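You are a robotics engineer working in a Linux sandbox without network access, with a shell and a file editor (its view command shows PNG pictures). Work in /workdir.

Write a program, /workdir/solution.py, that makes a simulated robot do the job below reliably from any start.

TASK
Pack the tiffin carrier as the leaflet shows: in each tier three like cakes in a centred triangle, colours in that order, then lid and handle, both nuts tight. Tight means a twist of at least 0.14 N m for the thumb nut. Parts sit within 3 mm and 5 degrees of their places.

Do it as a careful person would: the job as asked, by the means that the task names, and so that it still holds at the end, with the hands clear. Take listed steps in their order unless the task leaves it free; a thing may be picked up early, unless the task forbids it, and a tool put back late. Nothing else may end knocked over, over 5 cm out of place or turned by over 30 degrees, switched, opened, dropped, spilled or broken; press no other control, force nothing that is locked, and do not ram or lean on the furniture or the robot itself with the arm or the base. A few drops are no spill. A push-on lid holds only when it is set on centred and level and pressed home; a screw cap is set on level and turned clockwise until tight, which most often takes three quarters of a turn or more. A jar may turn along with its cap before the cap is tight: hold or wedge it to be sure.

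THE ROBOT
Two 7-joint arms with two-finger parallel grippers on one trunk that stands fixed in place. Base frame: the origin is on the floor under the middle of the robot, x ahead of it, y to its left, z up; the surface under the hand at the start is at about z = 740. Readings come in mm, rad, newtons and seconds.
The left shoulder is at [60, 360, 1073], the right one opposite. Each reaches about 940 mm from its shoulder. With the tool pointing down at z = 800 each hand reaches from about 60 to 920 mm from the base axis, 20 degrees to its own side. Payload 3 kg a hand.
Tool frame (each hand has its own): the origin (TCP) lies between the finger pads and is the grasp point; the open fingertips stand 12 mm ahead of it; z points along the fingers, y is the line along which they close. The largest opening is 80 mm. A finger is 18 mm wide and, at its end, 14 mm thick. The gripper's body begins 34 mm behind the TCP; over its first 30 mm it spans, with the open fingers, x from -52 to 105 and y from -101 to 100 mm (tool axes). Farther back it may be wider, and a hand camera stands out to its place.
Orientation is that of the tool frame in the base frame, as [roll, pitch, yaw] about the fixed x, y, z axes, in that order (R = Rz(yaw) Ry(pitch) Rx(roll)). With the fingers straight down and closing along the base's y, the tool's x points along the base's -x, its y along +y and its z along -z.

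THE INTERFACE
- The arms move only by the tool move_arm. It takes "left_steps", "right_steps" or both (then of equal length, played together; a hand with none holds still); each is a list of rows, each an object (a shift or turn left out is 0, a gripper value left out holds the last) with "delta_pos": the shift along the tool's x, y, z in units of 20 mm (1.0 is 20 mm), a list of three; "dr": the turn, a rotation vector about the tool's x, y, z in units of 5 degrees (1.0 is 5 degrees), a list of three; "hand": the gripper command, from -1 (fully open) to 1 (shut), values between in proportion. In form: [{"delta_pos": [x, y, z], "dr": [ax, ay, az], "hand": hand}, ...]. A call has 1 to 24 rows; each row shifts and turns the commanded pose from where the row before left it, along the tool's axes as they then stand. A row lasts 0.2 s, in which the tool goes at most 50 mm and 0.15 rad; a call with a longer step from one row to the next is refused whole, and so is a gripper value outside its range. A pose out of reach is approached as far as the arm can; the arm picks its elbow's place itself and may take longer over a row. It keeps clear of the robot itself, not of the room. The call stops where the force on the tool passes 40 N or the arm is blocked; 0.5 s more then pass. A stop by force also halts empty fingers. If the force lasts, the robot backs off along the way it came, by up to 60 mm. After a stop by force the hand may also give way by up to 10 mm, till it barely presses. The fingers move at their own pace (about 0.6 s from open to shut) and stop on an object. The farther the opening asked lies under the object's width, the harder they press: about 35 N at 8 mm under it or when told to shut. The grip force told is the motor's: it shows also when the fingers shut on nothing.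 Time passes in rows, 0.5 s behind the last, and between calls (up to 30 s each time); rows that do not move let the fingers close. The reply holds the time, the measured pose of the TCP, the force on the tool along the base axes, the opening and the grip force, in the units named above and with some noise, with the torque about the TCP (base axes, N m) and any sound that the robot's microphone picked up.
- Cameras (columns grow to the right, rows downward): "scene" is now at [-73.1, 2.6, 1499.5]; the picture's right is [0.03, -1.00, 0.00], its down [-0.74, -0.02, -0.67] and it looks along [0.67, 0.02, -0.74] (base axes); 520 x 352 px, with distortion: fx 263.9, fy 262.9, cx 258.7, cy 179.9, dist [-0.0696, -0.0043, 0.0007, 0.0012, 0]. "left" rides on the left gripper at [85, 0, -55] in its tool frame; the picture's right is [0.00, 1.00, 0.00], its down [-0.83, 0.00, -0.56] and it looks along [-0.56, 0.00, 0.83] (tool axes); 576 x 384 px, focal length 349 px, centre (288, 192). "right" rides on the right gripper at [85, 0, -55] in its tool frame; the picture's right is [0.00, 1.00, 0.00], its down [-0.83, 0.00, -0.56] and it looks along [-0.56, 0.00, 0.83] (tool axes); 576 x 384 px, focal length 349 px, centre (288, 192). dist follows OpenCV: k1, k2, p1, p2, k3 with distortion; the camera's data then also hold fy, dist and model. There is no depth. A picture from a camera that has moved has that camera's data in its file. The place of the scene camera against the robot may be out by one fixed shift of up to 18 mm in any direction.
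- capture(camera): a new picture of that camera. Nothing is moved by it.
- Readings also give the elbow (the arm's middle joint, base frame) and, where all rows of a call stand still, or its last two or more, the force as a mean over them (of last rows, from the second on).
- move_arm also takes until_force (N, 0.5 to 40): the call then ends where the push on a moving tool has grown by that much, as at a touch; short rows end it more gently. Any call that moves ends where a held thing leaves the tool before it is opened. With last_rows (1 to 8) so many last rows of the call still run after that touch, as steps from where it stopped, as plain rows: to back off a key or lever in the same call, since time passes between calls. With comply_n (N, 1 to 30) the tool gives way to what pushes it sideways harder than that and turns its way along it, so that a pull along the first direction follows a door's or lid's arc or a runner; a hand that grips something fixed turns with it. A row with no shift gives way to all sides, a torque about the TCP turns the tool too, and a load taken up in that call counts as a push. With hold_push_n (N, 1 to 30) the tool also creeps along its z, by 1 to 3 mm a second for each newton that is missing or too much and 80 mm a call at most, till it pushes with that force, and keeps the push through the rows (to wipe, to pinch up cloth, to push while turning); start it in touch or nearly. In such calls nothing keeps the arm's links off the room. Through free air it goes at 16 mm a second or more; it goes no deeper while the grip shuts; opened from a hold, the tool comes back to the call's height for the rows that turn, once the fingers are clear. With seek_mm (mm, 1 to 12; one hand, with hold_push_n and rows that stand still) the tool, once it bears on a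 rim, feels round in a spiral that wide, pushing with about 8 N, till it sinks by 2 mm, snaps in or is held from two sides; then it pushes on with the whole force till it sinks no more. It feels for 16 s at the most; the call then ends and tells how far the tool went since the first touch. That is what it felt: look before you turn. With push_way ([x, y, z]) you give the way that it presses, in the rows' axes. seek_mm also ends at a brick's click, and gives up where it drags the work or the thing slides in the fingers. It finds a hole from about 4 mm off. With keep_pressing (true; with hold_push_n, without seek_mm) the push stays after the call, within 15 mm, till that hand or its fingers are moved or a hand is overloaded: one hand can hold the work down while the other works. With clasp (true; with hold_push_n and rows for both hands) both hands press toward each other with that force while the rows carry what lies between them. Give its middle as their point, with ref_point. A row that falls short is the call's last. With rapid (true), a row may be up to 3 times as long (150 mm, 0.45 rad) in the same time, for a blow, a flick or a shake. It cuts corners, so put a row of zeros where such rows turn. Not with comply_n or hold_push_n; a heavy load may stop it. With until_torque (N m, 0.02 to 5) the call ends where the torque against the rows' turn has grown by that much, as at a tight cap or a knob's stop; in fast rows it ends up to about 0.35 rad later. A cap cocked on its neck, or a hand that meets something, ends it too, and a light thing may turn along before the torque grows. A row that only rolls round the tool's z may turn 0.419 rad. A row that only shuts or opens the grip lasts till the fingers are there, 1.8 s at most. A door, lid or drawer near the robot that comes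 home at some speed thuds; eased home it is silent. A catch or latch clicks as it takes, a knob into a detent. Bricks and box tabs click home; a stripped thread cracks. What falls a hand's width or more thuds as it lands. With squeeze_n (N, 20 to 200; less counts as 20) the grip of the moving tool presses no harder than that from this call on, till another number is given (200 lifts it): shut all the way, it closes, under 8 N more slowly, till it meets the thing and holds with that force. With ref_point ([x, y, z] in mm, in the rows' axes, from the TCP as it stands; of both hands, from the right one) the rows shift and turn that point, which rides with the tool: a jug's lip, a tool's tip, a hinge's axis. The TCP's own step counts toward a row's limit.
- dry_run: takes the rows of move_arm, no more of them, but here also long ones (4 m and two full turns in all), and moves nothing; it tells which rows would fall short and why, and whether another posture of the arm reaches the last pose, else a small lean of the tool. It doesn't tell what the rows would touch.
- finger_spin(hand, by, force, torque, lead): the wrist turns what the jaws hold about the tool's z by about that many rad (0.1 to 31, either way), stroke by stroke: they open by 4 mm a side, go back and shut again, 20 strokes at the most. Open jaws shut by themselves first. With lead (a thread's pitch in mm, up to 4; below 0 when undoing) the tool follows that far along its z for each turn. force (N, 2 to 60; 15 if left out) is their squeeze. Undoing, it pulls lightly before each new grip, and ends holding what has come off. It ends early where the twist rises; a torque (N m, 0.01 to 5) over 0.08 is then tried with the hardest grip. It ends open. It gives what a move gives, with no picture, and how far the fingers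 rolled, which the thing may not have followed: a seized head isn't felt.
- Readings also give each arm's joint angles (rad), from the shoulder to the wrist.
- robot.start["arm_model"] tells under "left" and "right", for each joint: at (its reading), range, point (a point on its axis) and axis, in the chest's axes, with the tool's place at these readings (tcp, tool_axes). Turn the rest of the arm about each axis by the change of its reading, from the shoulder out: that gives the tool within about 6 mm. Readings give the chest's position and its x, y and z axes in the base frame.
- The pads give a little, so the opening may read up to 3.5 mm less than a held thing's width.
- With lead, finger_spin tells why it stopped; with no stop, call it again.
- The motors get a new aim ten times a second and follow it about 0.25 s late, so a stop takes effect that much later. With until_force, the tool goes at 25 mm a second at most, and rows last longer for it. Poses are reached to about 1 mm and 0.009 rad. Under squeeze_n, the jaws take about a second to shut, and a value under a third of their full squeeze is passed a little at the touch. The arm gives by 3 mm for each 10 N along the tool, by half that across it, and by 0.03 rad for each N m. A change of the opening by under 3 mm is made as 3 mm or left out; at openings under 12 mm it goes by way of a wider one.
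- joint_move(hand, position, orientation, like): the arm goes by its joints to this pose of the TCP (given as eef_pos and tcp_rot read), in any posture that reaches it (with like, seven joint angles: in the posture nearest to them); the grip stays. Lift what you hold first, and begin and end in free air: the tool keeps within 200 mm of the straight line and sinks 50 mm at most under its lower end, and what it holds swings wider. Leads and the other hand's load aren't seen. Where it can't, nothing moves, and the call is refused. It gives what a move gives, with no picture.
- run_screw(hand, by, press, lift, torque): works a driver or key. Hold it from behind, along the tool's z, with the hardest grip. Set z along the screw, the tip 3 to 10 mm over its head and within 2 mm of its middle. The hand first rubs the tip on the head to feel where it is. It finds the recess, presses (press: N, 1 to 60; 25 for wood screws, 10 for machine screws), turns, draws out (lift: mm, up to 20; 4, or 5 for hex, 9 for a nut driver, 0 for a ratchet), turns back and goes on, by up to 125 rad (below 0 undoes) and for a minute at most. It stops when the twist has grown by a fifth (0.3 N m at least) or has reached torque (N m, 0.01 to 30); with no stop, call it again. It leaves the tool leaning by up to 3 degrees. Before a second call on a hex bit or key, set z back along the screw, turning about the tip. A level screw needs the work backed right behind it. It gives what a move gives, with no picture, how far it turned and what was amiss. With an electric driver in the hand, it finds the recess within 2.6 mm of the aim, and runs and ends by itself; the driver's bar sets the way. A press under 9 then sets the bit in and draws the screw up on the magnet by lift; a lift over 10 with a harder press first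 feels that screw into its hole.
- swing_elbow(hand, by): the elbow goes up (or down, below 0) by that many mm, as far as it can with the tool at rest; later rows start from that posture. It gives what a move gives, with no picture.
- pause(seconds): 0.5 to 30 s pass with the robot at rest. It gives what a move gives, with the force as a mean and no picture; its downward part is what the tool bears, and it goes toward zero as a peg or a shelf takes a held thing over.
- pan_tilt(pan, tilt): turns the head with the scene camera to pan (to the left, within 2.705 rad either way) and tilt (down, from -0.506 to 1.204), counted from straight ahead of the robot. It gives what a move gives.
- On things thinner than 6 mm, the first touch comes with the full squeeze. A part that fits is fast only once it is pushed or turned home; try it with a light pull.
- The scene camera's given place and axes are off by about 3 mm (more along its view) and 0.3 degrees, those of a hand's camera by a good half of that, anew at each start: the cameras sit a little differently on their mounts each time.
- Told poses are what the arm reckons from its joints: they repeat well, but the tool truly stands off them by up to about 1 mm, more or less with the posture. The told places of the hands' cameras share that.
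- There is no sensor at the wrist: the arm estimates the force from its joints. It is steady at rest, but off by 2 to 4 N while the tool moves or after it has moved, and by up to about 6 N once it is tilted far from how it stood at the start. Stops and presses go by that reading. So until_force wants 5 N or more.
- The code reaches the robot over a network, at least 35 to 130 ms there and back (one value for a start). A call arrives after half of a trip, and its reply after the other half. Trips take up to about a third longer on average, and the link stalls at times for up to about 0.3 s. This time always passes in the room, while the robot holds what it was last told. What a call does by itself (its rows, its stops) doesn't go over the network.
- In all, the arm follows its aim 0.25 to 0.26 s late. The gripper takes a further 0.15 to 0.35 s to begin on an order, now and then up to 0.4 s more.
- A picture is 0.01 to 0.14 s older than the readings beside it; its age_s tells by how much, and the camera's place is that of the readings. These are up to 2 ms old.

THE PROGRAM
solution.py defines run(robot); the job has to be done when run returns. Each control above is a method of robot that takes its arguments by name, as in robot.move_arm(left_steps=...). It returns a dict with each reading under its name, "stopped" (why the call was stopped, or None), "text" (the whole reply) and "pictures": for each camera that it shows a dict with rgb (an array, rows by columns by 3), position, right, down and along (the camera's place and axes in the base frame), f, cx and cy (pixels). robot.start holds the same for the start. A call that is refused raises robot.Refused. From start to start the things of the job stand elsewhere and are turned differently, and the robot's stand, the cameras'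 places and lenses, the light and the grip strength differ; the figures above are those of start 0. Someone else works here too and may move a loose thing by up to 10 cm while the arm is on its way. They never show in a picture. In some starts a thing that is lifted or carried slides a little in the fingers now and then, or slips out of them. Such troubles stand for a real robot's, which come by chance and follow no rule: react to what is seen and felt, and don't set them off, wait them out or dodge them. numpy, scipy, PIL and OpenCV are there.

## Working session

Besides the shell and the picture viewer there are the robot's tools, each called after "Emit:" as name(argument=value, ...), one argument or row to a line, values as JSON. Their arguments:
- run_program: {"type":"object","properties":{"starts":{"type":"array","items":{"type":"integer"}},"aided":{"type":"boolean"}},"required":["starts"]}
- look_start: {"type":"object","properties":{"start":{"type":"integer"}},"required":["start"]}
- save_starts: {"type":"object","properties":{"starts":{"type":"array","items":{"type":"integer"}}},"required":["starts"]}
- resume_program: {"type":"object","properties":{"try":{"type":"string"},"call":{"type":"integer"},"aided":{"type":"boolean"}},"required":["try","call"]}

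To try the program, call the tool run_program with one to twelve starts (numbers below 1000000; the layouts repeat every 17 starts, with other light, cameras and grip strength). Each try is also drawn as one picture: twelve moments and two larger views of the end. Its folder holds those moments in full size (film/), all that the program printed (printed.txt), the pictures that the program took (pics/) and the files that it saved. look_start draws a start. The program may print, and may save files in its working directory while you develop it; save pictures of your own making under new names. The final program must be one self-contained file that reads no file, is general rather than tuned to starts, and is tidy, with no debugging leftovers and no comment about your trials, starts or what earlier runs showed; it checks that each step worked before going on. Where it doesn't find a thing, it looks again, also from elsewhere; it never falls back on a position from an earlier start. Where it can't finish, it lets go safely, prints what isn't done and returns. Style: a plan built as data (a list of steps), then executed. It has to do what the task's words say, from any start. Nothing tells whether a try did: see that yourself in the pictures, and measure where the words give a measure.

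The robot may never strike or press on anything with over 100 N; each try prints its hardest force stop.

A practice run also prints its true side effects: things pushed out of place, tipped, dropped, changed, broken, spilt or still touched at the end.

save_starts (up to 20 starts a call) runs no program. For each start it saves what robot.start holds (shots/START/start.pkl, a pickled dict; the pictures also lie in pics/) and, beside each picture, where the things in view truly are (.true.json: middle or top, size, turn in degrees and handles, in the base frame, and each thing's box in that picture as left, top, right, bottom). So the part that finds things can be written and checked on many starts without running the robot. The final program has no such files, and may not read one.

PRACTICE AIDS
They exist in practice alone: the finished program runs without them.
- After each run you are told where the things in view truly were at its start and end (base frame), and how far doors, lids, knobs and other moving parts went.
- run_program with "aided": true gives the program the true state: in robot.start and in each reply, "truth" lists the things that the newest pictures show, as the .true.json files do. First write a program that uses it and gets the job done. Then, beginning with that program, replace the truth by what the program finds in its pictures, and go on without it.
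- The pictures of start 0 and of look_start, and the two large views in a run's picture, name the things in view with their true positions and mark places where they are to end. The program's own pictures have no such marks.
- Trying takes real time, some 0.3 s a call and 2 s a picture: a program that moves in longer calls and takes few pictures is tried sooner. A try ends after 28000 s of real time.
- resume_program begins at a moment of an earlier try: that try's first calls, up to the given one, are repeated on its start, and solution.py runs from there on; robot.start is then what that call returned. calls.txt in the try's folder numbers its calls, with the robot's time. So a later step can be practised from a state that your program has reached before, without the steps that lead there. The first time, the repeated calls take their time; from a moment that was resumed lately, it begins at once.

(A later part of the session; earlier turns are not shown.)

```bash
cd /workdir/dev; cat p3_fit.py p4_arm.py
```

```text
# ---------------------------------------------------------------- measuring in pictures

TABLE_COLOUR = vec(122, 88, 65)


def colour_balance(picture):
    """Gains that give the brown table, which fills much of the picture, its usual colour."""
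    pixels = cv2.blur(picture['rgb'], (4, 4))[::4, ::4].reshape(-1, 3) + 1.0
    chroma = np.log(pixels[:, ::2] / pixels[:, 1:2])
    brown = (np.abs(chroma - (0.30, -0.30)) < (0.18, 0.25)).all(1)
    if brown.sum() < 300:
        return vec(1, 1, 1)
    brown &= norm(chroma - np.median(chroma[brown], 0)) < 0.15
    return TABLE_COLOUR / np.median(pixels[brown], 0)


class View:
    """A hand camera's picture; `mount` corrects the camera's told place on the hand."""

    def __init__(self, picture, tool, gap, mount, balance):
        self.tool, self.gap = tool, gap
        self.focus, self.centre = picture['f'], vec(picture['cx'], picture['cy']) - 0.5
        told = np.eye(4)
        told[:3] = np.c_[picture['right'], picture['down'], picture['along'], picture['position']]
        self.camera = tool @ nudged(inverse(tool) @ told, mount)
        self.rgb = cv2.GaussianBlur((picture['rgb'] * balance).astype(np.float32), (0, 0), 0.7)
        self.open = self.beside_fingers()

    def beside_fingers(self):
        mask = np.ones(self.rgb.shape[:2], np.uint8)
        for centre, half, _ in finger_shape(self.gap):
            corners = centre + (half + 1.2) * np.array(list(itertools.product((-1, 1), repeat=3)))
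            pixels = self.project(carried(self.tool, corners))
            cv2.fillConvexPoly(mask, cv2.convexHull(pixels.round().astype(np.int32)), 0)
        mask[:3] = mask[-3:] = mask[:, :3] = mask[:, -3:] = 0
        return mask

    @property
    def eye(self):
        return self.camera[:3, 3]

    def steepness(self):
        """A weight for each pixel: high where it looks straight down, zero behind the fingers."""
        rows, columns = np.indices(self.open.shape)
        rays = np.dstack([columns - self.centre[0], rows - self.centre[1], np.full(rows.shape, self.focus)])
        return np.float32(self.open * np.maximum(-unit(rays) @ self.camera[2, :3], 0) ** 6)

    def chroma(self):
        rgb = self.rgb + 4
        return np.dstack([np.log(rgb[..., ::2] / rgb[..., 1:2]), rgb[..., 1]])

    def colour_mask(self, colour):
        return cv2.inRange(self.chroma, *COLOURS[colour]) > 0

    def project(self, points):
        local = (points - self.eye) @ self.camera[:3, :3]
        return local[..., :2] / np.maximum(local[..., 2:], 1.0) * self.focus + self.centre

    def sample(self, image, pixels):
        flat = pixels.reshape(-1, 2).astype(np.float32)
        grid = np.resize(flat, (len(flat) // 512 + 1, 512, 2))
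        values = cv2.remap(image, grid, None, cv2.INTER_LINEAR)
        return values.reshape(-1, *image.shape[2:])[:len(flat)].reshape(*pixels.shape[:-1], *image.shape[2:])

    def shows(self, points, screens=()):
        """Which points lie in the picture, behind neither the fingers nor the screening things."""
        pixels = self.project(points)
        shown = ((pixels > 3) & (pixels < vec(*self.open.shape[::-1]) - 4)).all(1)
        shapes = [(thing.kind.shape, thing.pose, 0.5 + 3 * thing.kind.roughness) for thing in screens]
        for shape, where, shrink in [(finger_shape(self.gap), self.tool, -0.8), *shapes]:
            local = inverse(where)
            shown[shown] = ~hidden_by(shape, carried(local, points[shown]), carried(local, self.eye), shrink)
        return shown

    def edges_of(self, thing, screens=()):
        """The thing's edge points that this view can show, in its own frame, with tangents and tints."""
        edges = thing.kind.edges(carried(inverse(thing.pose), self.eye))
        points, tangents = (np.vstack([edge[k] for edge in edges]) for k in (0, 1))
        tints = np.vstack([np.tile(edge.tint, (len(edge.points), 1)) for edge in edges])
        shown = self.shows(carried(thing.pose, points), screens)
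        return points[shown], tangents[shown], tints[shown]

    def normals(self, points, tangents):
        along = unit(self.project(points + 0.1 * tangents) - self.project(points))
        return np.stack([-along[..., 1], along[..., 0]], -1)

    def contrast(self, pixels, normals, tints, blur=0.0):
        """How much the colour steps across edges at these pixels."""
        image = cv2.GaussianBlur(self.rgb, (0, 0), blur) if blur > 0.75 else self.rgb
        across = max(0.75, 1.5 * blur) * normals
        step = self.sample(image, pixels - across) - self.sample(image, pixels + across)
        return np.where(tints.any(-1), (step * tints).sum(-1), norm(step))

    def find_edges(self, points, tangents, tints, reach, blur=0.0):
        """For each model point the best edge within `reach` pixels: place, normal and trust."""
        pixels, normals = self.project(points), self.normals(points, tangents)
        offsets = np.arange(-reach - 0.5, reach + 0.6, 0.5)
        probes = pixels + offsets[:, None, None] * normals
        aside = normals[:, ::-1] * (1, -1)
        strength = self.contrast(np.array([probes - aside, probes, probes + aside]), normals, tints, blur).mean(0)
        before, middle, after = strength[:-2], strength[1:-1], strength[2:]
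        merit = ((middle >= before) & (middle > after) & (middle > 5)) * np.sqrt(np.abs(middle))
        merit *= np.exp(-0.7 * (offsets[1:-1, None] / reach) ** 2)
        best = merit.argmax(0), np.arange(len(points))
        before, middle, after = before[best], middle[best], after[best]
        offset = offsets[1:-1][best[0]] + 0.25 * (after - before) / np.maximum(2 * middle - before - after, 1e-6)
        trust = (merit[best] > 0) * np.clip(middle / 25, 0, 1)
        return pixels + np.clip(offset, -reach, reach)[:, None] * normals, normals, trust


def span(limit, step):
    count = math.ceil(limit / step)
    return np.arange(-count, count + 1) * step


def edge_scores(thing, twists, views, screens, blur=0.0):
    """How well the thing's edges stand out in the views when it is moved by each of the twists."""
    turns = (Rotation.from_rotvec(twists[:, 3:]).as_matrix() @ thing.pose[:3, :3]).transpose(0, 2, 1)
    scores = np.zeros(len(twists))
    for view in views:
        points, tangents, tints = view.edges_of(thing, {thing, *screens})
        if len(points):
            world = points @ turns + (thing.place + twists[:, :3])[:, None]
            pixels = view.project(world)
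            contrast = view.contrast(pixels, view.normals(world, tangents @ turns), tints, blur)
            scores += (np.clip(contrast, -10, 30) * view.sample(view.open, pixels)).sum(1)
    return scores


def search(thing, views, screens=(), side=0.0, yaw=0.0):
    """Moves a standing thing, within these limits, to where its edges stand out best."""
    step = max(side / 10, 1.5 * min(norm(thing.place - view.eye) / view.focus for view in views))
    ranges = span(side, step), span(side, step), span(math.radians(yaw), step / thing.kind.radius)
    twists = np.array([(x, y, 0, 0, 0, turn) for x, y, turn in itertools.product(*ranges)])
    thing.pose = nudged(thing.pose, twists[edge_scores(thing, twists, views, screens).argmax()])


def search_in_hand(thing, view, play):
    """Moves a held thing to where its edges stand out best, by random trials from coarse to fine.

    `play` is how far it may have slid along the tool's three axes and turned about them.
    """
    chance, axes, lever = np.random.default_rng(0), view.tool[:3, :3], thing.place - place_of(view.tool)
    freedom = np.r_[play[:3], np.radians(play[3:])]
    slides = chance.uniform(-1, 1, (1500, 6)) * freedom
    for blur in (6, 4, 2.5, 1.5):
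        turns = slides[:, 3:] @ axes.T
        twists = np.c_[slides[:, :3] @ axes.T + Rotation.from_rotvec(turns).apply(lever) - lever, turns]
        best = np.argsort(-edge_scores(thing, twists, [view], (), blur))[:20]
        slides = np.vstack([slides[best], np.repeat(slides[best], 30, 0) + chance.normal(0, blur / 40, (600, 6)) * freedom])
    thing.pose = nudged(thing.pose, twists[best[0]])


def fit(freedom, views, screens=(), reaches=(4, 3, 2, 1.5, 1.5), view_spread=0.1, mount_spread=1e-3, drifts=()):
    """Fits things' edges to the views by robust least squares.

    `freedom` gives for each thing how far it may be off: sideways, in height, in tilt and in yaw.
    Each view may shift on its own by about view_spread, and all together on the hand by about
    mount_spread; the twist of that common shift is returned. `drifts` are first guesses of the views' shifts.
    """
    things = list(freedom)
    camera_spread = np.r_[1, 1, 1, np.radians([0.12] * 3)]
    spread = np.concatenate([np.r_[side, side, height, np.radians([tilt, tilt, yaw if thing.kind.period else 1e-3])]
                             for thing, (side, height, tilt, yaw) in freedom.items()]
                            + [camera_spread * view_spread] * len(views) + [camera_spread * mount_spread])
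    total, cameras = np.zeros(len(spread)), [view.camera for view in views]
    for view, own, drift in zip(views, total.reshape(-1, 6)[len(things):], drifts):
        view.camera, own[:3] = shifted(view.camera, drift), drift
    for round_number, reach in enumerate(reaches):
        if round_number in (0, 2):
            models = [(t, v, *view.edges_of(thing, {*things, *screens}))
                      for t, thing in enumerate(things) for v, view in enumerate(views)]
        matches = []
        for t, v, points, tangents, tints in models:
            if len(points):
                thing, view = things[t], views[v]
                world = carried(thing.pose, points)
                slack = (thing.kind.roughness + 0.1) * view.focus / np.median(norm(world - view.eye))
                found = view.find_edges(world, tangents @ thing.pose[:3, :3].T, tints, reach + 2 * slack, slack)
                matches.append((t, v, points, slack, *found))
        for _ in range(3):
            matrix, pull = np.diag(spread ** -2.0), -total / spread ** 2
            hits, counts = np.zeros((2, len(things)))
            for t, v, points, slack, targets, normals, trust in matches:
                view, world = views[v], carried(things[t].pose, points)
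                pixels = view.project(world)
                miss = ((targets - pixels) * normals).sum(1)
                slope = np.c_[normals * view.focus, -((pixels - view.centre) * normals).sum(1)]
                slope = slope / ((world - view.eye) @ view.camera[:3, 2])[:, None] @ view.camera[:3, :3].T
                lever = np.cross(world - view.eye, slope)
                rows = np.zeros((len(world), len(spread) // 6, 6))
                rows[:, t] = np.c_[slope, np.cross(world - things[t].place, slope)]
                rows[:, len(things) + v] = -np.c_[slope, lever]
                rows[:, -1] = -np.c_[slope @ view.tool[:3, :3], lever @ view.tool[:3, :3]]
                rows = rows.reshape(len(world), -1)
                weight = trust / (1 + (miss / (0.3 * reach + 2 * slack)) ** 2) ** 2 / (1 + slack ** 2)
                matrix += rows.T @ (rows * weight[:, None])
                pull += rows.T @ (weight * miss)
                hits[t] += ((np.abs(miss) < 1 + 1.5 * slack) & (trust > 0.3)).sum()
                counts[t] += len(miss)
            step = np.linalg.solve(matrix, pull)
            total += step
            twists = step.reshape(-1, 6)
            for thing, twist, hit, count in zip(things, twists, hits, counts):
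                thing.pose, thing.support, thing.seen = nudged(thing.pose, twist), hit / max(count, 1), int(hit)
            for view, twist in zip(views, twists[len(things):]):
                view.camera = nudged(view.camera, twist + (twists[-1].reshape(2, 3) @ view.tool[:3, :3].T).ravel())
    for view, camera in zip(views, cameras):
        view.fitted = view.camera  # DEV
        view.camera = camera
    return total[-6:]


class Chart:
    """Views laid over one another on a level grid, to find things by their colours."""

    CELL = 2.0

    def __init__(self, views, low, high):
        self.views, self.low = views, vec(*low[:2])
        self.size = tuple(int(cells) for cells in (vec(*high[:2]) - self.low) / self.CELL)
        self.layers = {}

    def layer(self, colour, height):
        """For each cell at that height, the share of the views that show the colour there."""
        if (colour, height) not in self.layers:
            sums = np.zeros((*self.size[::-1], 2), np.float32)
            for view in self.views:
                plane = np.c_[self.CELL * np.eye(3)[:, :2], vec(*self.low, height) - view.eye]
                lens = np.array([[view.focus, 0, view.centre[0]], [0, view.focus, view.centre[1]], [0, 0, 1]])
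                image = np.dstack([view.colour_mask(colour) * view.steepness, view.steepness])
                sums += cv2.warpPerspective(image, lens @ view.camera[:3, :3].T @ plane, self.size,
                                            flags=cv2.INTER_LINEAR | cv2.WARP_INVERSE_MAP)
            self.layers[colour, height] = sums[..., 0] / (sums[..., 1] + 1e-4)
        return self.layers[colour, height]

    def likeness(self, kind, yaw, level):
        steps = span(self.CELL * int(kind.radius / self.CELL + 12), self.CELL)
        score = 1.0
        for colour, solid, wanted in kind.patches:
            grid = np.stack([*np.meshgrid(steps, steps), np.full((len(steps),) * 2, solid.centre[2])], -1)
            kernel = np.float32(distance_to([solid], carried(pose(yaw=-yaw), grid)) <= 0)
            share = cv2.filter2D(self.layer(colour, level + solid.centre[2]), -1, kernel / kernel.sum(),
                                 borderType=cv2.BORDER_CONSTANT)
            score = score * (share if wanted else 1 - share)
        return score

    def find(self, kind, level=TABLE):
        """Yields likely things of a kind, the likeliest first."""
        scores = np.array([self.likeness(kind, yaw, level) for yaw in kind.yaws])
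        best = scores.max(0)
        while best.max() > 0.2:
            row, column = np.unravel_index(best.argmax(), best.shape)
            thing = Thing(kind, pose((*(self.low + self.CELL * vec(column, row)), level),
                                     kind.yaws[scores[:, row, column].argmax()]))
            thing.likeness = best.max()  # DEV
            yield thing
            cv2.circle(best, (int(column), int(row)), int(1.4 * kind.radius / self.CELL), 0, -1)


# ---------------------------------------------------------------- the arms

CAMERA_PLACE, CAMERA_AXIS = vec(85, 0, -55), unit(vec(-85, 0, 125))
UPPER_ARM, FOREARM, FULL_STRETCH = 326.6, 392.8, 707.0
LOAD_ALARM = 'held thing left'


class Trouble(Exception):
    """Something went otherwise than planned."""


def viewing_pose(target, distance, heading, lean):
    """The tool pose from which the hand's camera looks straight at the target."""
    tool = tool_pose((0, 0, 0), heading, lean)
    return shifted(tool, target - carried(tool, CAMERA_PLACE + distance * CAMERA_AXIS))


class Arm:
    """One arm with its gripper and camera; both arms share the latest readings."""

    def __init__(self, robot, side, readings):
        self.robot, self.side, self.readings = robot, side, readings
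        self.sign = 1 if side == 'left' else -1
        self.shoulder = vec(*readings['chest position']) + (60, 360 * self.sign, 0)
        self.mount, self.load, self.hold = np.zeros(6), None, None
        self.balance = colour_balance(readings['pictures'][side])

    def reading(self, name):
        return np.array(self.readings[f'{self.side}_{name}'], float)

    @property
    def pose(self):
        return pose(self.reading('eef_pos'), *np.degrees(self.reading('tcp_rot'))[::-1])

    @property
    def place(self):
        return self.reading('eef_pos')

    @property
    def gap(self):
        return float(self.reading('finger_gap'))

    @property
    def holding(self):
        """Whether the readings show something between the fingers."""
        return self.gap > 1.2 and self.reading('grip_force') > 0.6

    def bearing_to(self, place):
        return bearing(place - self.shoulder)

    def wrist_turn(self, tool):
        """How far the wrist is turned from the middle of its range."""
        return wrap(heading_of(tool) - self.bearing_to(place_of(tool)) + 45 * self.sign)

    def wrist(self, tool):
        flange = carried(tool, (0, 0, -207))
        outward = flange - self.shoulder
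        return flange - 88 * unit(outward - (outward @ tool[:3, 2]) * tool[:3, 2])

    def elbow(self, tool):
        stretch = self.wrist(tool) - self.shoulder
        along = (norm(stretch) ** 2 + UPPER_ARM ** 2 - FOREARM ** 2) / (2 * norm(stretch))
        upward = unit(UP - unit(stretch)[2] * unit(stretch))
        return self.shoulder + along * unit(stretch) + math.sqrt(max(0, UPPER_ARM ** 2 - along ** 2)) * upward

    def ease(self, tool):
        """The margin by which the pose is within reach, in mm or degrees; below zero it is not."""
        stretch = norm(self.wrist(tool) - self.shoulder)
        return min(FULL_STRETCH - stretch, stretch - 230 - 4 * tilt_of(tool), 152 - abs(self.wrist_turn(tool)))

    def path(self, start, end, stride):
        """Poses from start to end in a straight line, the wrist turning the way that its range allows."""
        turn = self.wrist_turn(end) - self.wrist_turn(start)
        turn += self.bearing_to(place_of(end)) - self.bearing_to(place_of(start))
        swing = vec(*(place_of(end) - place_of(start)), 0, 0, math.radians(turn))
        tip = twist_between(nudged(start, swing), end)
        angle = math.degrees(norm(swing[3:]) + norm(tip[3:]))
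        count = math.ceil(max(norm(swing[:3]) / stride, angle / min(7.5, 1.0 + stride / 4), 1e-3))
        return [nudged(nudged(start, share * swing), share * tip) for share in np.arange(1, count + 1) / count]

    def rows(self, target, stride):
        """The rows that lead to the target, and a row of rest."""
        poses = [self.pose, *self.path(self.pose, target, stride)]
        steps = [twist_between(np.eye(4), inverse(here) @ there) for here, there in zip(poses, poses[1:])]
        return [{'delta_pos': (s[:3] / 20).tolist(), 'dr': (np.degrees(s[3:]) / 5).tolist()} for s in steps] + [{}]

    def call(self, control, **arguments):
        try:
            reply = getattr(self.robot, control)(**arguments)
        except self.robot.Refused as refusal:
            raise Trouble(f'{control} was refused: {refusal}') from refusal
        self.readings.update(reply)
        if self.load:
            self.load.pose = self.pose @ self.hold
        return reply

    def play(self, rows, **options):
        """Plays the rows; returns why they were cut short, or None."""
        size = math.ceil(len(rows) / math.ceil(len(rows) / 24))
        for first in range(0, len(rows), size):
            reply = self.call('move_arm', **{f'{self.side}_steps': rows[first:first + size]}, **options)
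            reason = reply['stopped'] or next((str(reply[key]) for key in reply if 'out of reach' in key), None)
            if reason:
                return reason
        return None

    def move(self, target, stride=40.0):
        for _ in range(4):
            reason = self.play(self.rows(target, stride))
            if not (reason and LOAD_ALARM in reason and self.holding):
                break
        if reason or norm(self.place - place_of(target)) > 6:
            raise Trouble(f'the {self.side} arm stopped short: {reason}')

    def settle(self, target, within=0.5):
        """Trims the pose until it is as near the target as the motors' steps allow."""
        for _ in range(5):
            error = twist_between(self.pose, target)
            if norm(error[:2]) < within and abs(error[2]) < 1 and math.degrees(norm(error[3:])) < 0.75 * within:
                return
            self.move(target, stride=8)

    def press(self, target, force, stride=3.0):
        """Goes slowly toward the target; returns whether a touch ended the move."""
        return bool(self.play(self.rows(target, stride), until_force=force))

    def set_gap(self, gap):
        for _ in range(3):
            reason = self.play([{'hand': float(np.clip(1 - gap / 40, -1, 1))}, {}])
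            if not reason:
                return
            if LOAD_ALARM not in reason:
                break
        raise Trouble(f'the {self.side} fingers stopped: {reason}')

    def take_up(self, thing):
        """Notes how the thing now sits in the hand."""
        self.load, self.hold = thing, inverse(self.pose) @ thing.pose

    def look(self):
        picture = self.robot.capture(camera=self.side)['pictures'][self.side]
        return View(picture, self.pose, self.gap, self.mount, self.balance)
```

```bash
cd /workdir/dev; cat p5_room.py p6_hands.py
```

```text
# ---------------------------------------------------------------- knowing the room

# How far a thing may be off in a fit: sideways, in height, in tilt and in yaw.
STANDING, PERCHED = (5, 0.5, 0.1, 5), (5, 3, 0.1, 5)
SURVEY = {'left': (450, 170), 'right': (-360, -80)}


def refine(thing, views, screens):
    """Fits a thing that is known to within a few mm; returns whether the views bear it out."""
    views = [view for view in views if view.shows(thing.skin[::20]).mean() > 0.3]
    views = sorted(views, key=lambda view: norm(view.eye - thing.place))[:3]
    if not views:
        return False
    search(thing, views[:1], screens, side=6)
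    turned_any_way = thing.kind.period and len(thing.kind.yaws) == 1
    trials = [Thing(thing.kind, thing.pose @ pose(yaw=turn)) for turn in ((0, 60, 120) if turned_any_way else (0,))]
    for trial in trials:
        if thing.kind.period:
            search(trial, views, screens, yaw=32 if turned_any_way else 4)
            search(trial, views[:1], screens, side=2, yaw=4)
        fit({trial: PERCHED if thing.kind in CAKES else STANDING}, views, screens,
            view_spread=1.0 if len(views) > 1 else 0.1)
    best = max(trials, key=lambda trial: trial.support)
    thing.pose, thing.support, thing.seen = best.pose, best.support, best.seen
    return thing.confirmed


class Room:
    """The things on the table as last seen, and the moves and looks that keep clear of them."""

    def __init__(self, robot):
        readings = dict(robot.start)
        self.arms = [Arm(robot, side, readings) for side in ('left', 'right')]
        self.things, self.packed, self.table_top = [], [], None

    def one(self, kind):
        return next(thing for thing in self.things if thing.kind is kind)

    def loose(self, kind):
        return [thing for thing in self.things if thing.kind is kind and thing not in self.packed]

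    def others(self, *ignored):
        return [thing for thing in self.things if thing not in ignored]

    def cloud(self, *ignored):
        return np.vstack([thing.skin for thing in self.others(*ignored)] + [np.empty((0, 3))])

    def inside_table(self, place):
        """How far the place lies from the table's edge."""
        return cv2.pointPolygonTest(self.table_top, (float(place[0]), float(place[1])), True)

    @staticmethod
    def clearance(arm, tool, gap, cloud, enough=25.0):
        """The least distance from the hand and forearm to the points, counted up to `enough`."""
        near = carried(inverse(tool), cloud[norm(cloud - place_of(tool)) < 280])
        beside = np.abs(near[:, :2]) - enough
        by_fingers = (beside < (11, gap / 2 + 27)).all(1) & (near[:, 2] < 12 + enough)
        by_body = (beside < 110).all(1) & (near[:, 2] < enough - 34)
        least = distance_to(hand_shape(gap), near[by_fingers | by_body]).min(initial=enough)
        least = min(least, carried(tool, HAND_CORNERS)[:, 2].min() - TABLE - TRAY_TOP)
        wrist, elbow = arm.wrist(tool), arm.elbow(tool)
        tall = cloud[cloud[:, 2] > min(wrist[2], elbow[2]) - 100] - wrist
        along = np.clip(tall @ unit(elbow - wrist), 0, FOREARM)[:, None] * unit(elbow - wrist)
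        return min(least, norm(tall - along).min(initial=np.inf) - 56)

    def travel(self, arm, target):
        """Up, across and down to the target, no higher than it takes to clear everything."""
        cloud = self.cloud(arm.load)

        def free(tool):
            if arm.load:
                near = carried(inverse(tool @ arm.hold), cloud)
                near = near[norm(near) < arm.load.kind.radius + 60]
                if distance_to(arm.load.kind.shape, near).min(initial=np.inf) < 12:
                    return False
            return self.clearance(arm, tool, arm.gap, cloud) > 15

        lowest = max(arm.place[2], target[2, 3])
        if norm(arm.place[:2] - target[:2, 3]) > 40:
            hanging = arm.place[2] - arm.load.skin[:, 2].min() if arm.load else 12
            lowest = max(lowest, TABLE + TIER_RIM + 10 + hanging)
        for height in np.arange(lowest, max(lowest, 1060) + 1, 15):
            start, end = (raised(tool, height - tool[2, 3]) for tool in (arm.pose, target))
            if all(free(tool) for tool in [end, start, *arm.path(start, end, 25)]):
                break
        corners = [start, end, target]
        if min(arm.ease(tool) for tool in arm.path(start, end, 25)) < min(3, arm.ease(start), arm.ease(end)):
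            corners[1:1] = [shifted(tool, -60 * toward(arm.bearing_to(place_of(tool)))) for tool in (start, end)]
        for corner in corners:
            if norm(twist_between(arm.pose, corner) * (1, 1, 1, 100, 100, 100)) > 2.5:
                arm.move(corner)

    def park(self, arm):
        rest = tool_pose((450, 520 * arm.sign, 1110))
        if norm(arm.place - place_of(rest)) > 20:
            self.travel(arm, rest)

    def make_way_for(self, arm):
        self.park(next(other for other in self.arms if other is not arm))

    def nearest_arm(self, place):
        return min(self.arms, key=lambda arm: norm(place - arm.shoulder))

    def look_at(self, arm, target, distance, aside=0.0, lean=-10.0):
        """A view of the target from about that distance and direction, counted from the arm's own side."""
        cloud = self.cloud(arm.load)
        changes = itertools.product((0, 40, 80, 140), span(90, 15), span(40, 8))
        for farther, turn, tip in sorted(changes, key=lambda c: 0.4 * c[0] + 0.5 * abs(c[1]) + abs(c[2])):
            tool = viewing_pose(target, distance + farther, arm.bearing_to(target) + aside + turn, lean + tip)
            if abs(lean + tip) < 36 and arm.ease(tool) > 12 and tool[2, 3] > TABLE + 70:
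                if self.clearance(arm, tool, 80, cloud) > 20:
                    self.make_way_for(arm)
                    self.travel(arm, tool)
                    if arm.gap < 70 and not arm.load:
                        arm.set_gap(80)
                    return arm.look()
        raise Trouble(f'the {arm.side} hand has no place to look from')

    def recognise(self, kind, chart, known, level=TABLE):
        """Yields the things of a kind that the chart shows apart from the known ones."""
        for thing in itertools.islice(chart.find(kind, level), STOCK[kind] + 3):
            if not kind.edges:
                yield thing
                continue
            behind_leaflet = thing.place[0] > max((other.place[0] + 60 for other in known if other.kind is LEAFLET), default=np.inf)
            taken = any(other.distance(thing.place + 8 * UP) < 4 for other in known if other.kind is not TRAY)
            if not behind_leaflet and not taken and self.inside_table(thing.place) > -20:
                if refine(thing, chart.views, known):
                    yield thing

    def survey(self, shift=(0, 0, 0)):
        """Looks over the whole table and notes all the things that are not packed yet."""
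        views = []
        for arm in self.arms:
            self.make_way_for(arm)
            arm.set_gap(80)
            outer, inner = SURVEY[arm.side]
            for x, y, lean in ((470, outer, -18), (700, outer, -8), (680, inner, -8), (470, inner, -18)):
                self.travel(arm, tool_pose(vec(x, y, 1105) + shift, 0, lean))
                views.append(arm.look())
        self.read_survey(views)

    def read_survey(self, views):
        chart = Chart(views, (260, -800), (1200, 840))
        bare = cv2.erode(np.uint8(chart.layer('table', TABLE) > 0.5), np.ones((5, 5)))
        contour = max(cv2.findContours(bare, cv2.RETR_EXTERNAL, cv2.CHAIN_APPROX_SIMPLE)[0], key=cv2.contourArea)
        self.table_top = np.float32(chart.low + chart.CELL * cv2.convexHull(contour))
        self.things = list(self.packed)
        for kind, count in STOCK.items():
            wanted = count - sum(thing.kind is kind for thing in self.packed)
            for thing in itertools.islice(self.recognise(kind, chart, self.things), wanted):
                self.things.append(thing)

    def missing(self):
        return [kind.name for kind, count in STOCK.items() if sum(thing.kind is kind for thing in self.things) < count]

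    def locate(self, arm, thing):
        """Finds a loose thing anew, near where it was last seen; returns the view that shows it."""
        close = 190 + 1.2 * thing.kind.radius
        level = thing.place[2] if thing.place[2] > TABLE + 12 else TABLE
        for distance, aside in ((close, 30 * arm.sign), (380, 0), (380, -70 * arm.sign)):
            view = self.look_at(arm, thing.place + 10 * UP, distance, aside)
            chart = Chart([view], thing.place - 230, thing.place + 230)
            found = list(self.recognise(thing.kind, chart, self.others(thing), level))
            if found:
                thing.pose = min(found, key=lambda other: norm(other.place - thing.place)).pose
                return view
        self.things.remove(thing)
        raise Trouble(f'the {thing.kind.name} is not where it was')


# ---------------------------------------------------------------- taking and setting down

# A grip's openings: to come down with, to ask for, the least and most to expect, and to let go with.
# Its grasps are tool poses in the thing's own frame: fine ones to pack it, rough ones only to fetch it.
# Its play is how far the thing may slide and turn in the fingers, along and about the tool's axes.
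Grip = namedtuple('Grip', 'opened shut held released fine rough play')
Stance = namedtuple('Stance', 'cost tool')
Transfer = namedtuple('Transfer', 'cost arm pick goal')
Drag = namedtuple('Drag', 'cost shift blockers')
FAR_LEANS = (14, 24, -14, -24)
EASY_REACH, ROD_REACH = 740.0, 770.0


def from_above(height, leans, x=0.0):
    return [tool_pose((x, 0, height + 0.1 * abs(lean)), 0, lean) for lean in leans]


def by_the_wall(radius, height, angles, leans):
    return [tool_pose(radius * toward(side * angle) + (height + 0.1 * abs(lean)) * UP, side * (angle + 90), lean)
            for angle in angles for side in (-1, 1) for lean in leans]


def cake_grip(height):
    return Grip(52, 32.5, (28, 38), 41, from_above(height, (0, 7, -7)), from_above(height, FAR_LEANS), (0, 0, 9, 0, 0, 0))


GRIPS = {
    FRAME: Grip(24, 0, (1.2, 7), 24, by_the_wall(63, 21, (45, 70, 90, 110, 135), [0]), [], None),
    **dict.fromkeys(TIERS, Grip(26, 0, (1.2, 7), 16, by_the_wall(62.5, 37, [63], [0]),
                                by_the_wall(62.5, 37, (45, 81, 99, 135), (0, 14, -14)), (6, 1, 8, 0, 12, 5))),
    LID: Grip(56, 0, (29, 38), 52, from_above(28.5, [0]), from_above(28.5, FAR_LEANS), (6, 0.5, 8, 0, 12, 0)),
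    HANDLE: Grip(38, 0, (11, 20), 34, from_above(35.5, [0], x=-16), from_above(35.5, (0, *FAR_LEANS)), (8, 0.5, 6, 6, 12, 0)),
    NUT: Grip(44, 0, (21, 29), 36, from_above(15.5, [0]), from_above(15.5, FAR_LEANS), (6, 0.5, 6, 0, 12, 0)),
    ANG_KU: cake_grip(19), PANDAN: cake_grip(22), APAM: cake_grip(22),
}


def cheapest(choices):
    return min(choices, key=lambda choice: choice.cost, default=None)


def level_distance(a, b):
    return norm((a - b)[..., :2])


class Hands(Room):
    """Chooses arms and grasps, takes things and stands them on the table."""

    def __init__(self, robot):
        super().__init__(robot)
        self.chance, self.restlessness = np.random.default_rng(1), 0.0

    def stance(self, arm, kind, where, grasp, gap, cloud):
        """The best tool pose for a grasp among the turns that leave a thing at `where` looking the same."""
        choices = []
        for turn in range(0, 360, kind.period or 10):
            tool = where @ pose(yaw=turn) @ grasp
            ease = min(arm.ease(tool), arm.ease(raised(tool, 60)))
            if ease > 5:
                across = max(0, -arm.sign * tool[1, 3])
                cost = abs(arm.wrist_turn(tool)) / 30 + max(0, 25 - ease) / 2 + tilt_of(tool) / 4 + across / 50
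                choices.append(Stance(cost + self.chance.uniform(0, self.restlessness), tool))
        best = Stance(np.inf, None)
        for cost, tool in sorted(choices, key=lambda choice: choice.cost):
            if cost < best.cost:
                room = self.clearance(arm, tool, gap, cloud, enough=12)
                if room > 1.5:
                    best = cheapest([best, Stance(cost + 2 * (12 - room), tool)])
        return best

    def transfer(self, thing, goals, grasps, avoid=()):
        """The best way to the first of the goals that the thing can be taken to, or None."""
        grip, cloud = GRIPS[thing.kind], np.vstack([self.cloud(thing), *avoid])
        picks = [(arm, grasp, self.stance(arm, thing.kind, thing.pose, grasp, grip.opened, self.cloud(thing)))
                 for arm in self.arms for grasp in grasps]
        picks = sorted((pick for pick in picks if pick[2].tool is not None), key=lambda pick: pick[2].cost)[:10]
        for goal in goals:
            ways = []
            for arm, grasp, pick in picks:
                put = self.stance(arm, thing.kind, goal, grasp, grip.released, cloud)
                if put.tool is not None:
                    ways.append(Transfer(pick.cost + put.cost, arm, pick.tool, put.tool @ inverse(pick.tool) @ thing.pose))
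            if ways:
                return cheapest(ways)
        return None

    def free_spots(self, thing, arms, avoid=()):
        """Yields poses on the bare table within easy reach of these arms, roomy and near ones first."""
        grid = np.array(list(itertools.product(range(360, 800, 20), range(-560, 561, 20), [TABLE])))
        taken = cKDTree(np.vstack([self.cloud(thing), *avoid])[:, :2])
        room = np.minimum(taken.query(grid[:, :2])[0] - 15, [self.inside_table(spot) for spot in grid]) - thing.kind.radius
        usable = (room > 15) & np.all([level_distance(grid, arm.shoulder) < EASY_REACH - 30 for arm in arms], 0)
        cost = level_distance(grid, thing.place) - 6 * np.minimum(room, 55)
        for index in sorted(np.flatnonzero(usable), key=cost.__getitem__)[:60:3]:
            for turn in (0, 60, 120) if thing.kind.period else (0,):
                yield pose(grid[index], yaw_of(thing.pose) + turn)

    def take(self, way, thing, earlier_view):
        """Looks once more from just above the thing, then goes down and grips it."""
        arm, grip = way.arm, GRIPS[thing.kind]
        grasp = inverse(thing.pose) @ way.pick
        self.make_way_for(arm)
        self.travel(arm, raised(way.pick, 50))
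        arm.set_gap(grip.opened)
        views = [arm.look()]
        search(thing, views, self.others(thing), side=5)
        if earlier_view and norm(way.pick[:3, 3] - place_of(thing.pose @ grasp)) < 4:
            views.append(earlier_view)
        fit({thing: PERCHED if thing.kind in CAKES else STANDING}, views, self.others(thing), view_spread=0.3)
        if not thing.confirmed:
            raise Trouble(f'the {thing.kind.name} is not under the hand')
        LOG('under', arm, thing)  # DEV
        if thing.place[2] < TABLE + 1.5:
            thing.pose[2, 3] = TABLE
        tool = thing.pose @ grasp
        arm.settle(raised(tool, 28), within=1.0)
        if arm.press(tool, 8):
            raise Trouble(f'the fingers met something above the {thing.kind.name}')
        arm.settle(tool, within=0.8)
        arm.set_gap(grip.shut)
        if thing.kind in CAKES and arm.reading('grip_force') < 1:
            arm.set_gap(grip.shut - 3)
        arm.take_up(thing)
        if thing.kind in CAKES:
            arm.hold[1, 3] = 0
        self.check_grip(arm)

    @staticmethod
    def check_grip(arm):
        least, most = GRIPS[arm.load.kind].held
        if not (arm.holding and least < arm.gap < most):
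            lost, arm.load = arm.load, None
            raise Trouble(f'the {lost.kind.name} is not in the hand')

    def lift(self, arm):
        arm.move(raised(arm.pose, 25), stride=10)
        self.check_grip(arm)

    def lower(self, arm, goal):
        """Lowers the load until it rests at the goal; cakes are too soft to be set down by touch."""
        tool = goal @ inverse(arm.hold)
        if arm.load.kind in CAKES:
            arm.settle(raised(tool, 6))
            arm.settle(tool)
            return
        if not arm.press(raised(tool, 8), 10, stride=5):
            arm.settle(raised(tool, 8))
            arm.press(raised(tool, -8), 6, stride=1.5)

    @staticmethod
    def let_go(arm):
        released, arm.load = GRIPS[arm.load.kind].released, None
        arm.set_gap(released)
        arm.move(raised(arm.pose, 45), stride=12)

    def set_aside(self, thing, arms, view=None, avoid=()):
        """Stands the thing on a free spot of the table that these arms reach."""
        grip = GRIPS[thing.kind]
        way = self.transfer(thing, self.free_spots(thing, arms, avoid), grip.fine + grip.rough, avoid)
        if not way:
            raise Trouble(f'there is no way to fetch the {thing.kind.name}')
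        self.take(way, thing, view)
        self.lift(way.arm)
        self.travel(way.arm, raised(way.goal @ inverse(way.arm.hold), 25))
        self.check_grip(way.arm)
        self.lower(way.arm, way.goal)
        self.let_go(way.arm)

    def calibrate(self, arm):
        """Finds how the camera truly sits on the hand, by viewing the frame from several sides."""
        frame = self.one(FRAME)
        views = [self.look_at(arm, frame.place + 60 * UP, 270, aside * arm.sign, lean)
                 for aside, lean in ((80, -12), (0, 15), (0, -25), (-90, -12), (-175, -12))]
        sightings = [Thing(FRAME, frame.pose) for _ in views]
        for sighting, view in zip(sightings, views):
            search(sighting, [view], self.others(frame), side=10, yaw=2)
            fit({sighting: STANDING}, [view], self.others(frame))
        correction = fit({frame: STANDING}, views, self.others(frame), view_spread=0.3, mount_spread=2,
                         drifts=[frame.place - sighting.place for sighting in sightings])
        if frame.support < 0.75:
            raise Trouble('the views of the frame do not agree')
        arm.mount = arm.mount + correction

    def frame_strain(self, shift):
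        """What it costs to work with the frame shifted so: the way there, and stretching for it."""
        centre, *rods = carried(self.one(FRAME).pose, [(x, 0, 0) for x in (0, *HOLES)]) + shift
        near, far = sorted(level_distance(centre, arm.shoulder) for arm in self.arms)
        rod = max(min(level_distance(rod, arm.shoulder) for arm in self.arms) for rod in rods)
        way = norm(shift) + 40 * shift.any()
        return way + 4 * max(0, far - EASY_REACH) + 15 * max(0, rod - ROD_REACH, near - EASY_REACH)

    def frame_track(self, shift):
        """Points on the table that the frame would pass over."""
        outline = carried(self.one(FRAME).pose, np.vstack([circle(65, 0, 40), *(circle(14, 0, 8, (x, 0)) for x in HOLES)]))
        return np.vstack([outline + share * shift for share in np.linspace(0, 1, int(norm(shift) / 10) + 1)])

    def plan_drag(self):
        """The best shift of the frame toward the robot, and the things that stand in its way."""
        frame, best = self.one(FRAME), Drag(np.inf, None, [])
        feet = {thing: cKDTree(thing.skin[:, :2]) for thing in self.others(frame)}
        apart = {thing: foot.query(self.frame_track(vec(0, 0, 0))[:, :2])[0].min() for thing, foot in feet.items()}
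        shifts = [vec(x, y, 0) for x in range(-200, 1, 10) for y in range(-200, 201, 10)]
        for shift in sorted(shifts, key=self.frame_strain):
            if self.frame_strain(shift) >= best.cost:
                break
            track = self.frame_track(shift)[:, :2]
            blockers = [thing for thing, foot in feet.items() if foot.query(track, distance_upper_bound=40)[0].min()
                        < min(apart[thing] - 1, 35 if thing.kind in GRIPS else 14)]
            if all(thing.kind in GRIPS for thing in blockers) and self.inside_table(frame.place + shift) > 100:
                best = cheapest([best, Drag(self.frame_strain(shift) + 50 * len(blockers), shift, blockers)])
        return best

    def draw_frame_near(self):
        """Slides the frame to where both hands can work on it, if it stands too far off."""
        frame, drag = self.one(FRAME), self.plan_drag()
        if drag.shift is None or not drag.shift.any():
            return
        track = self.frame_track(drag.shift)
        for thing in drag.blockers:
            arm = self.nearest_arm(thing.place)
            self.set_aside(thing, [arm], self.locate(arm, thing), avoid=[track])
        view = self.locate(self.nearest_arm(frame.place), frame)
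        way = self.transfer(frame, [shifted(frame.pose, drag.shift)], GRIPS[FRAME].fine)
        if not way or norm(self.frame_track(drag.shift).mean(0) - track.mean(0)) > 10:
            raise Trouble('the frame cannot be drawn nearer as planned')
        self.take(way, frame, view)
        way.arm.move(shifted(way.arm.pose, drag.shift), stride=8)
        self.let_go(way.arm)
        self.locate(way.arm, frame)
```

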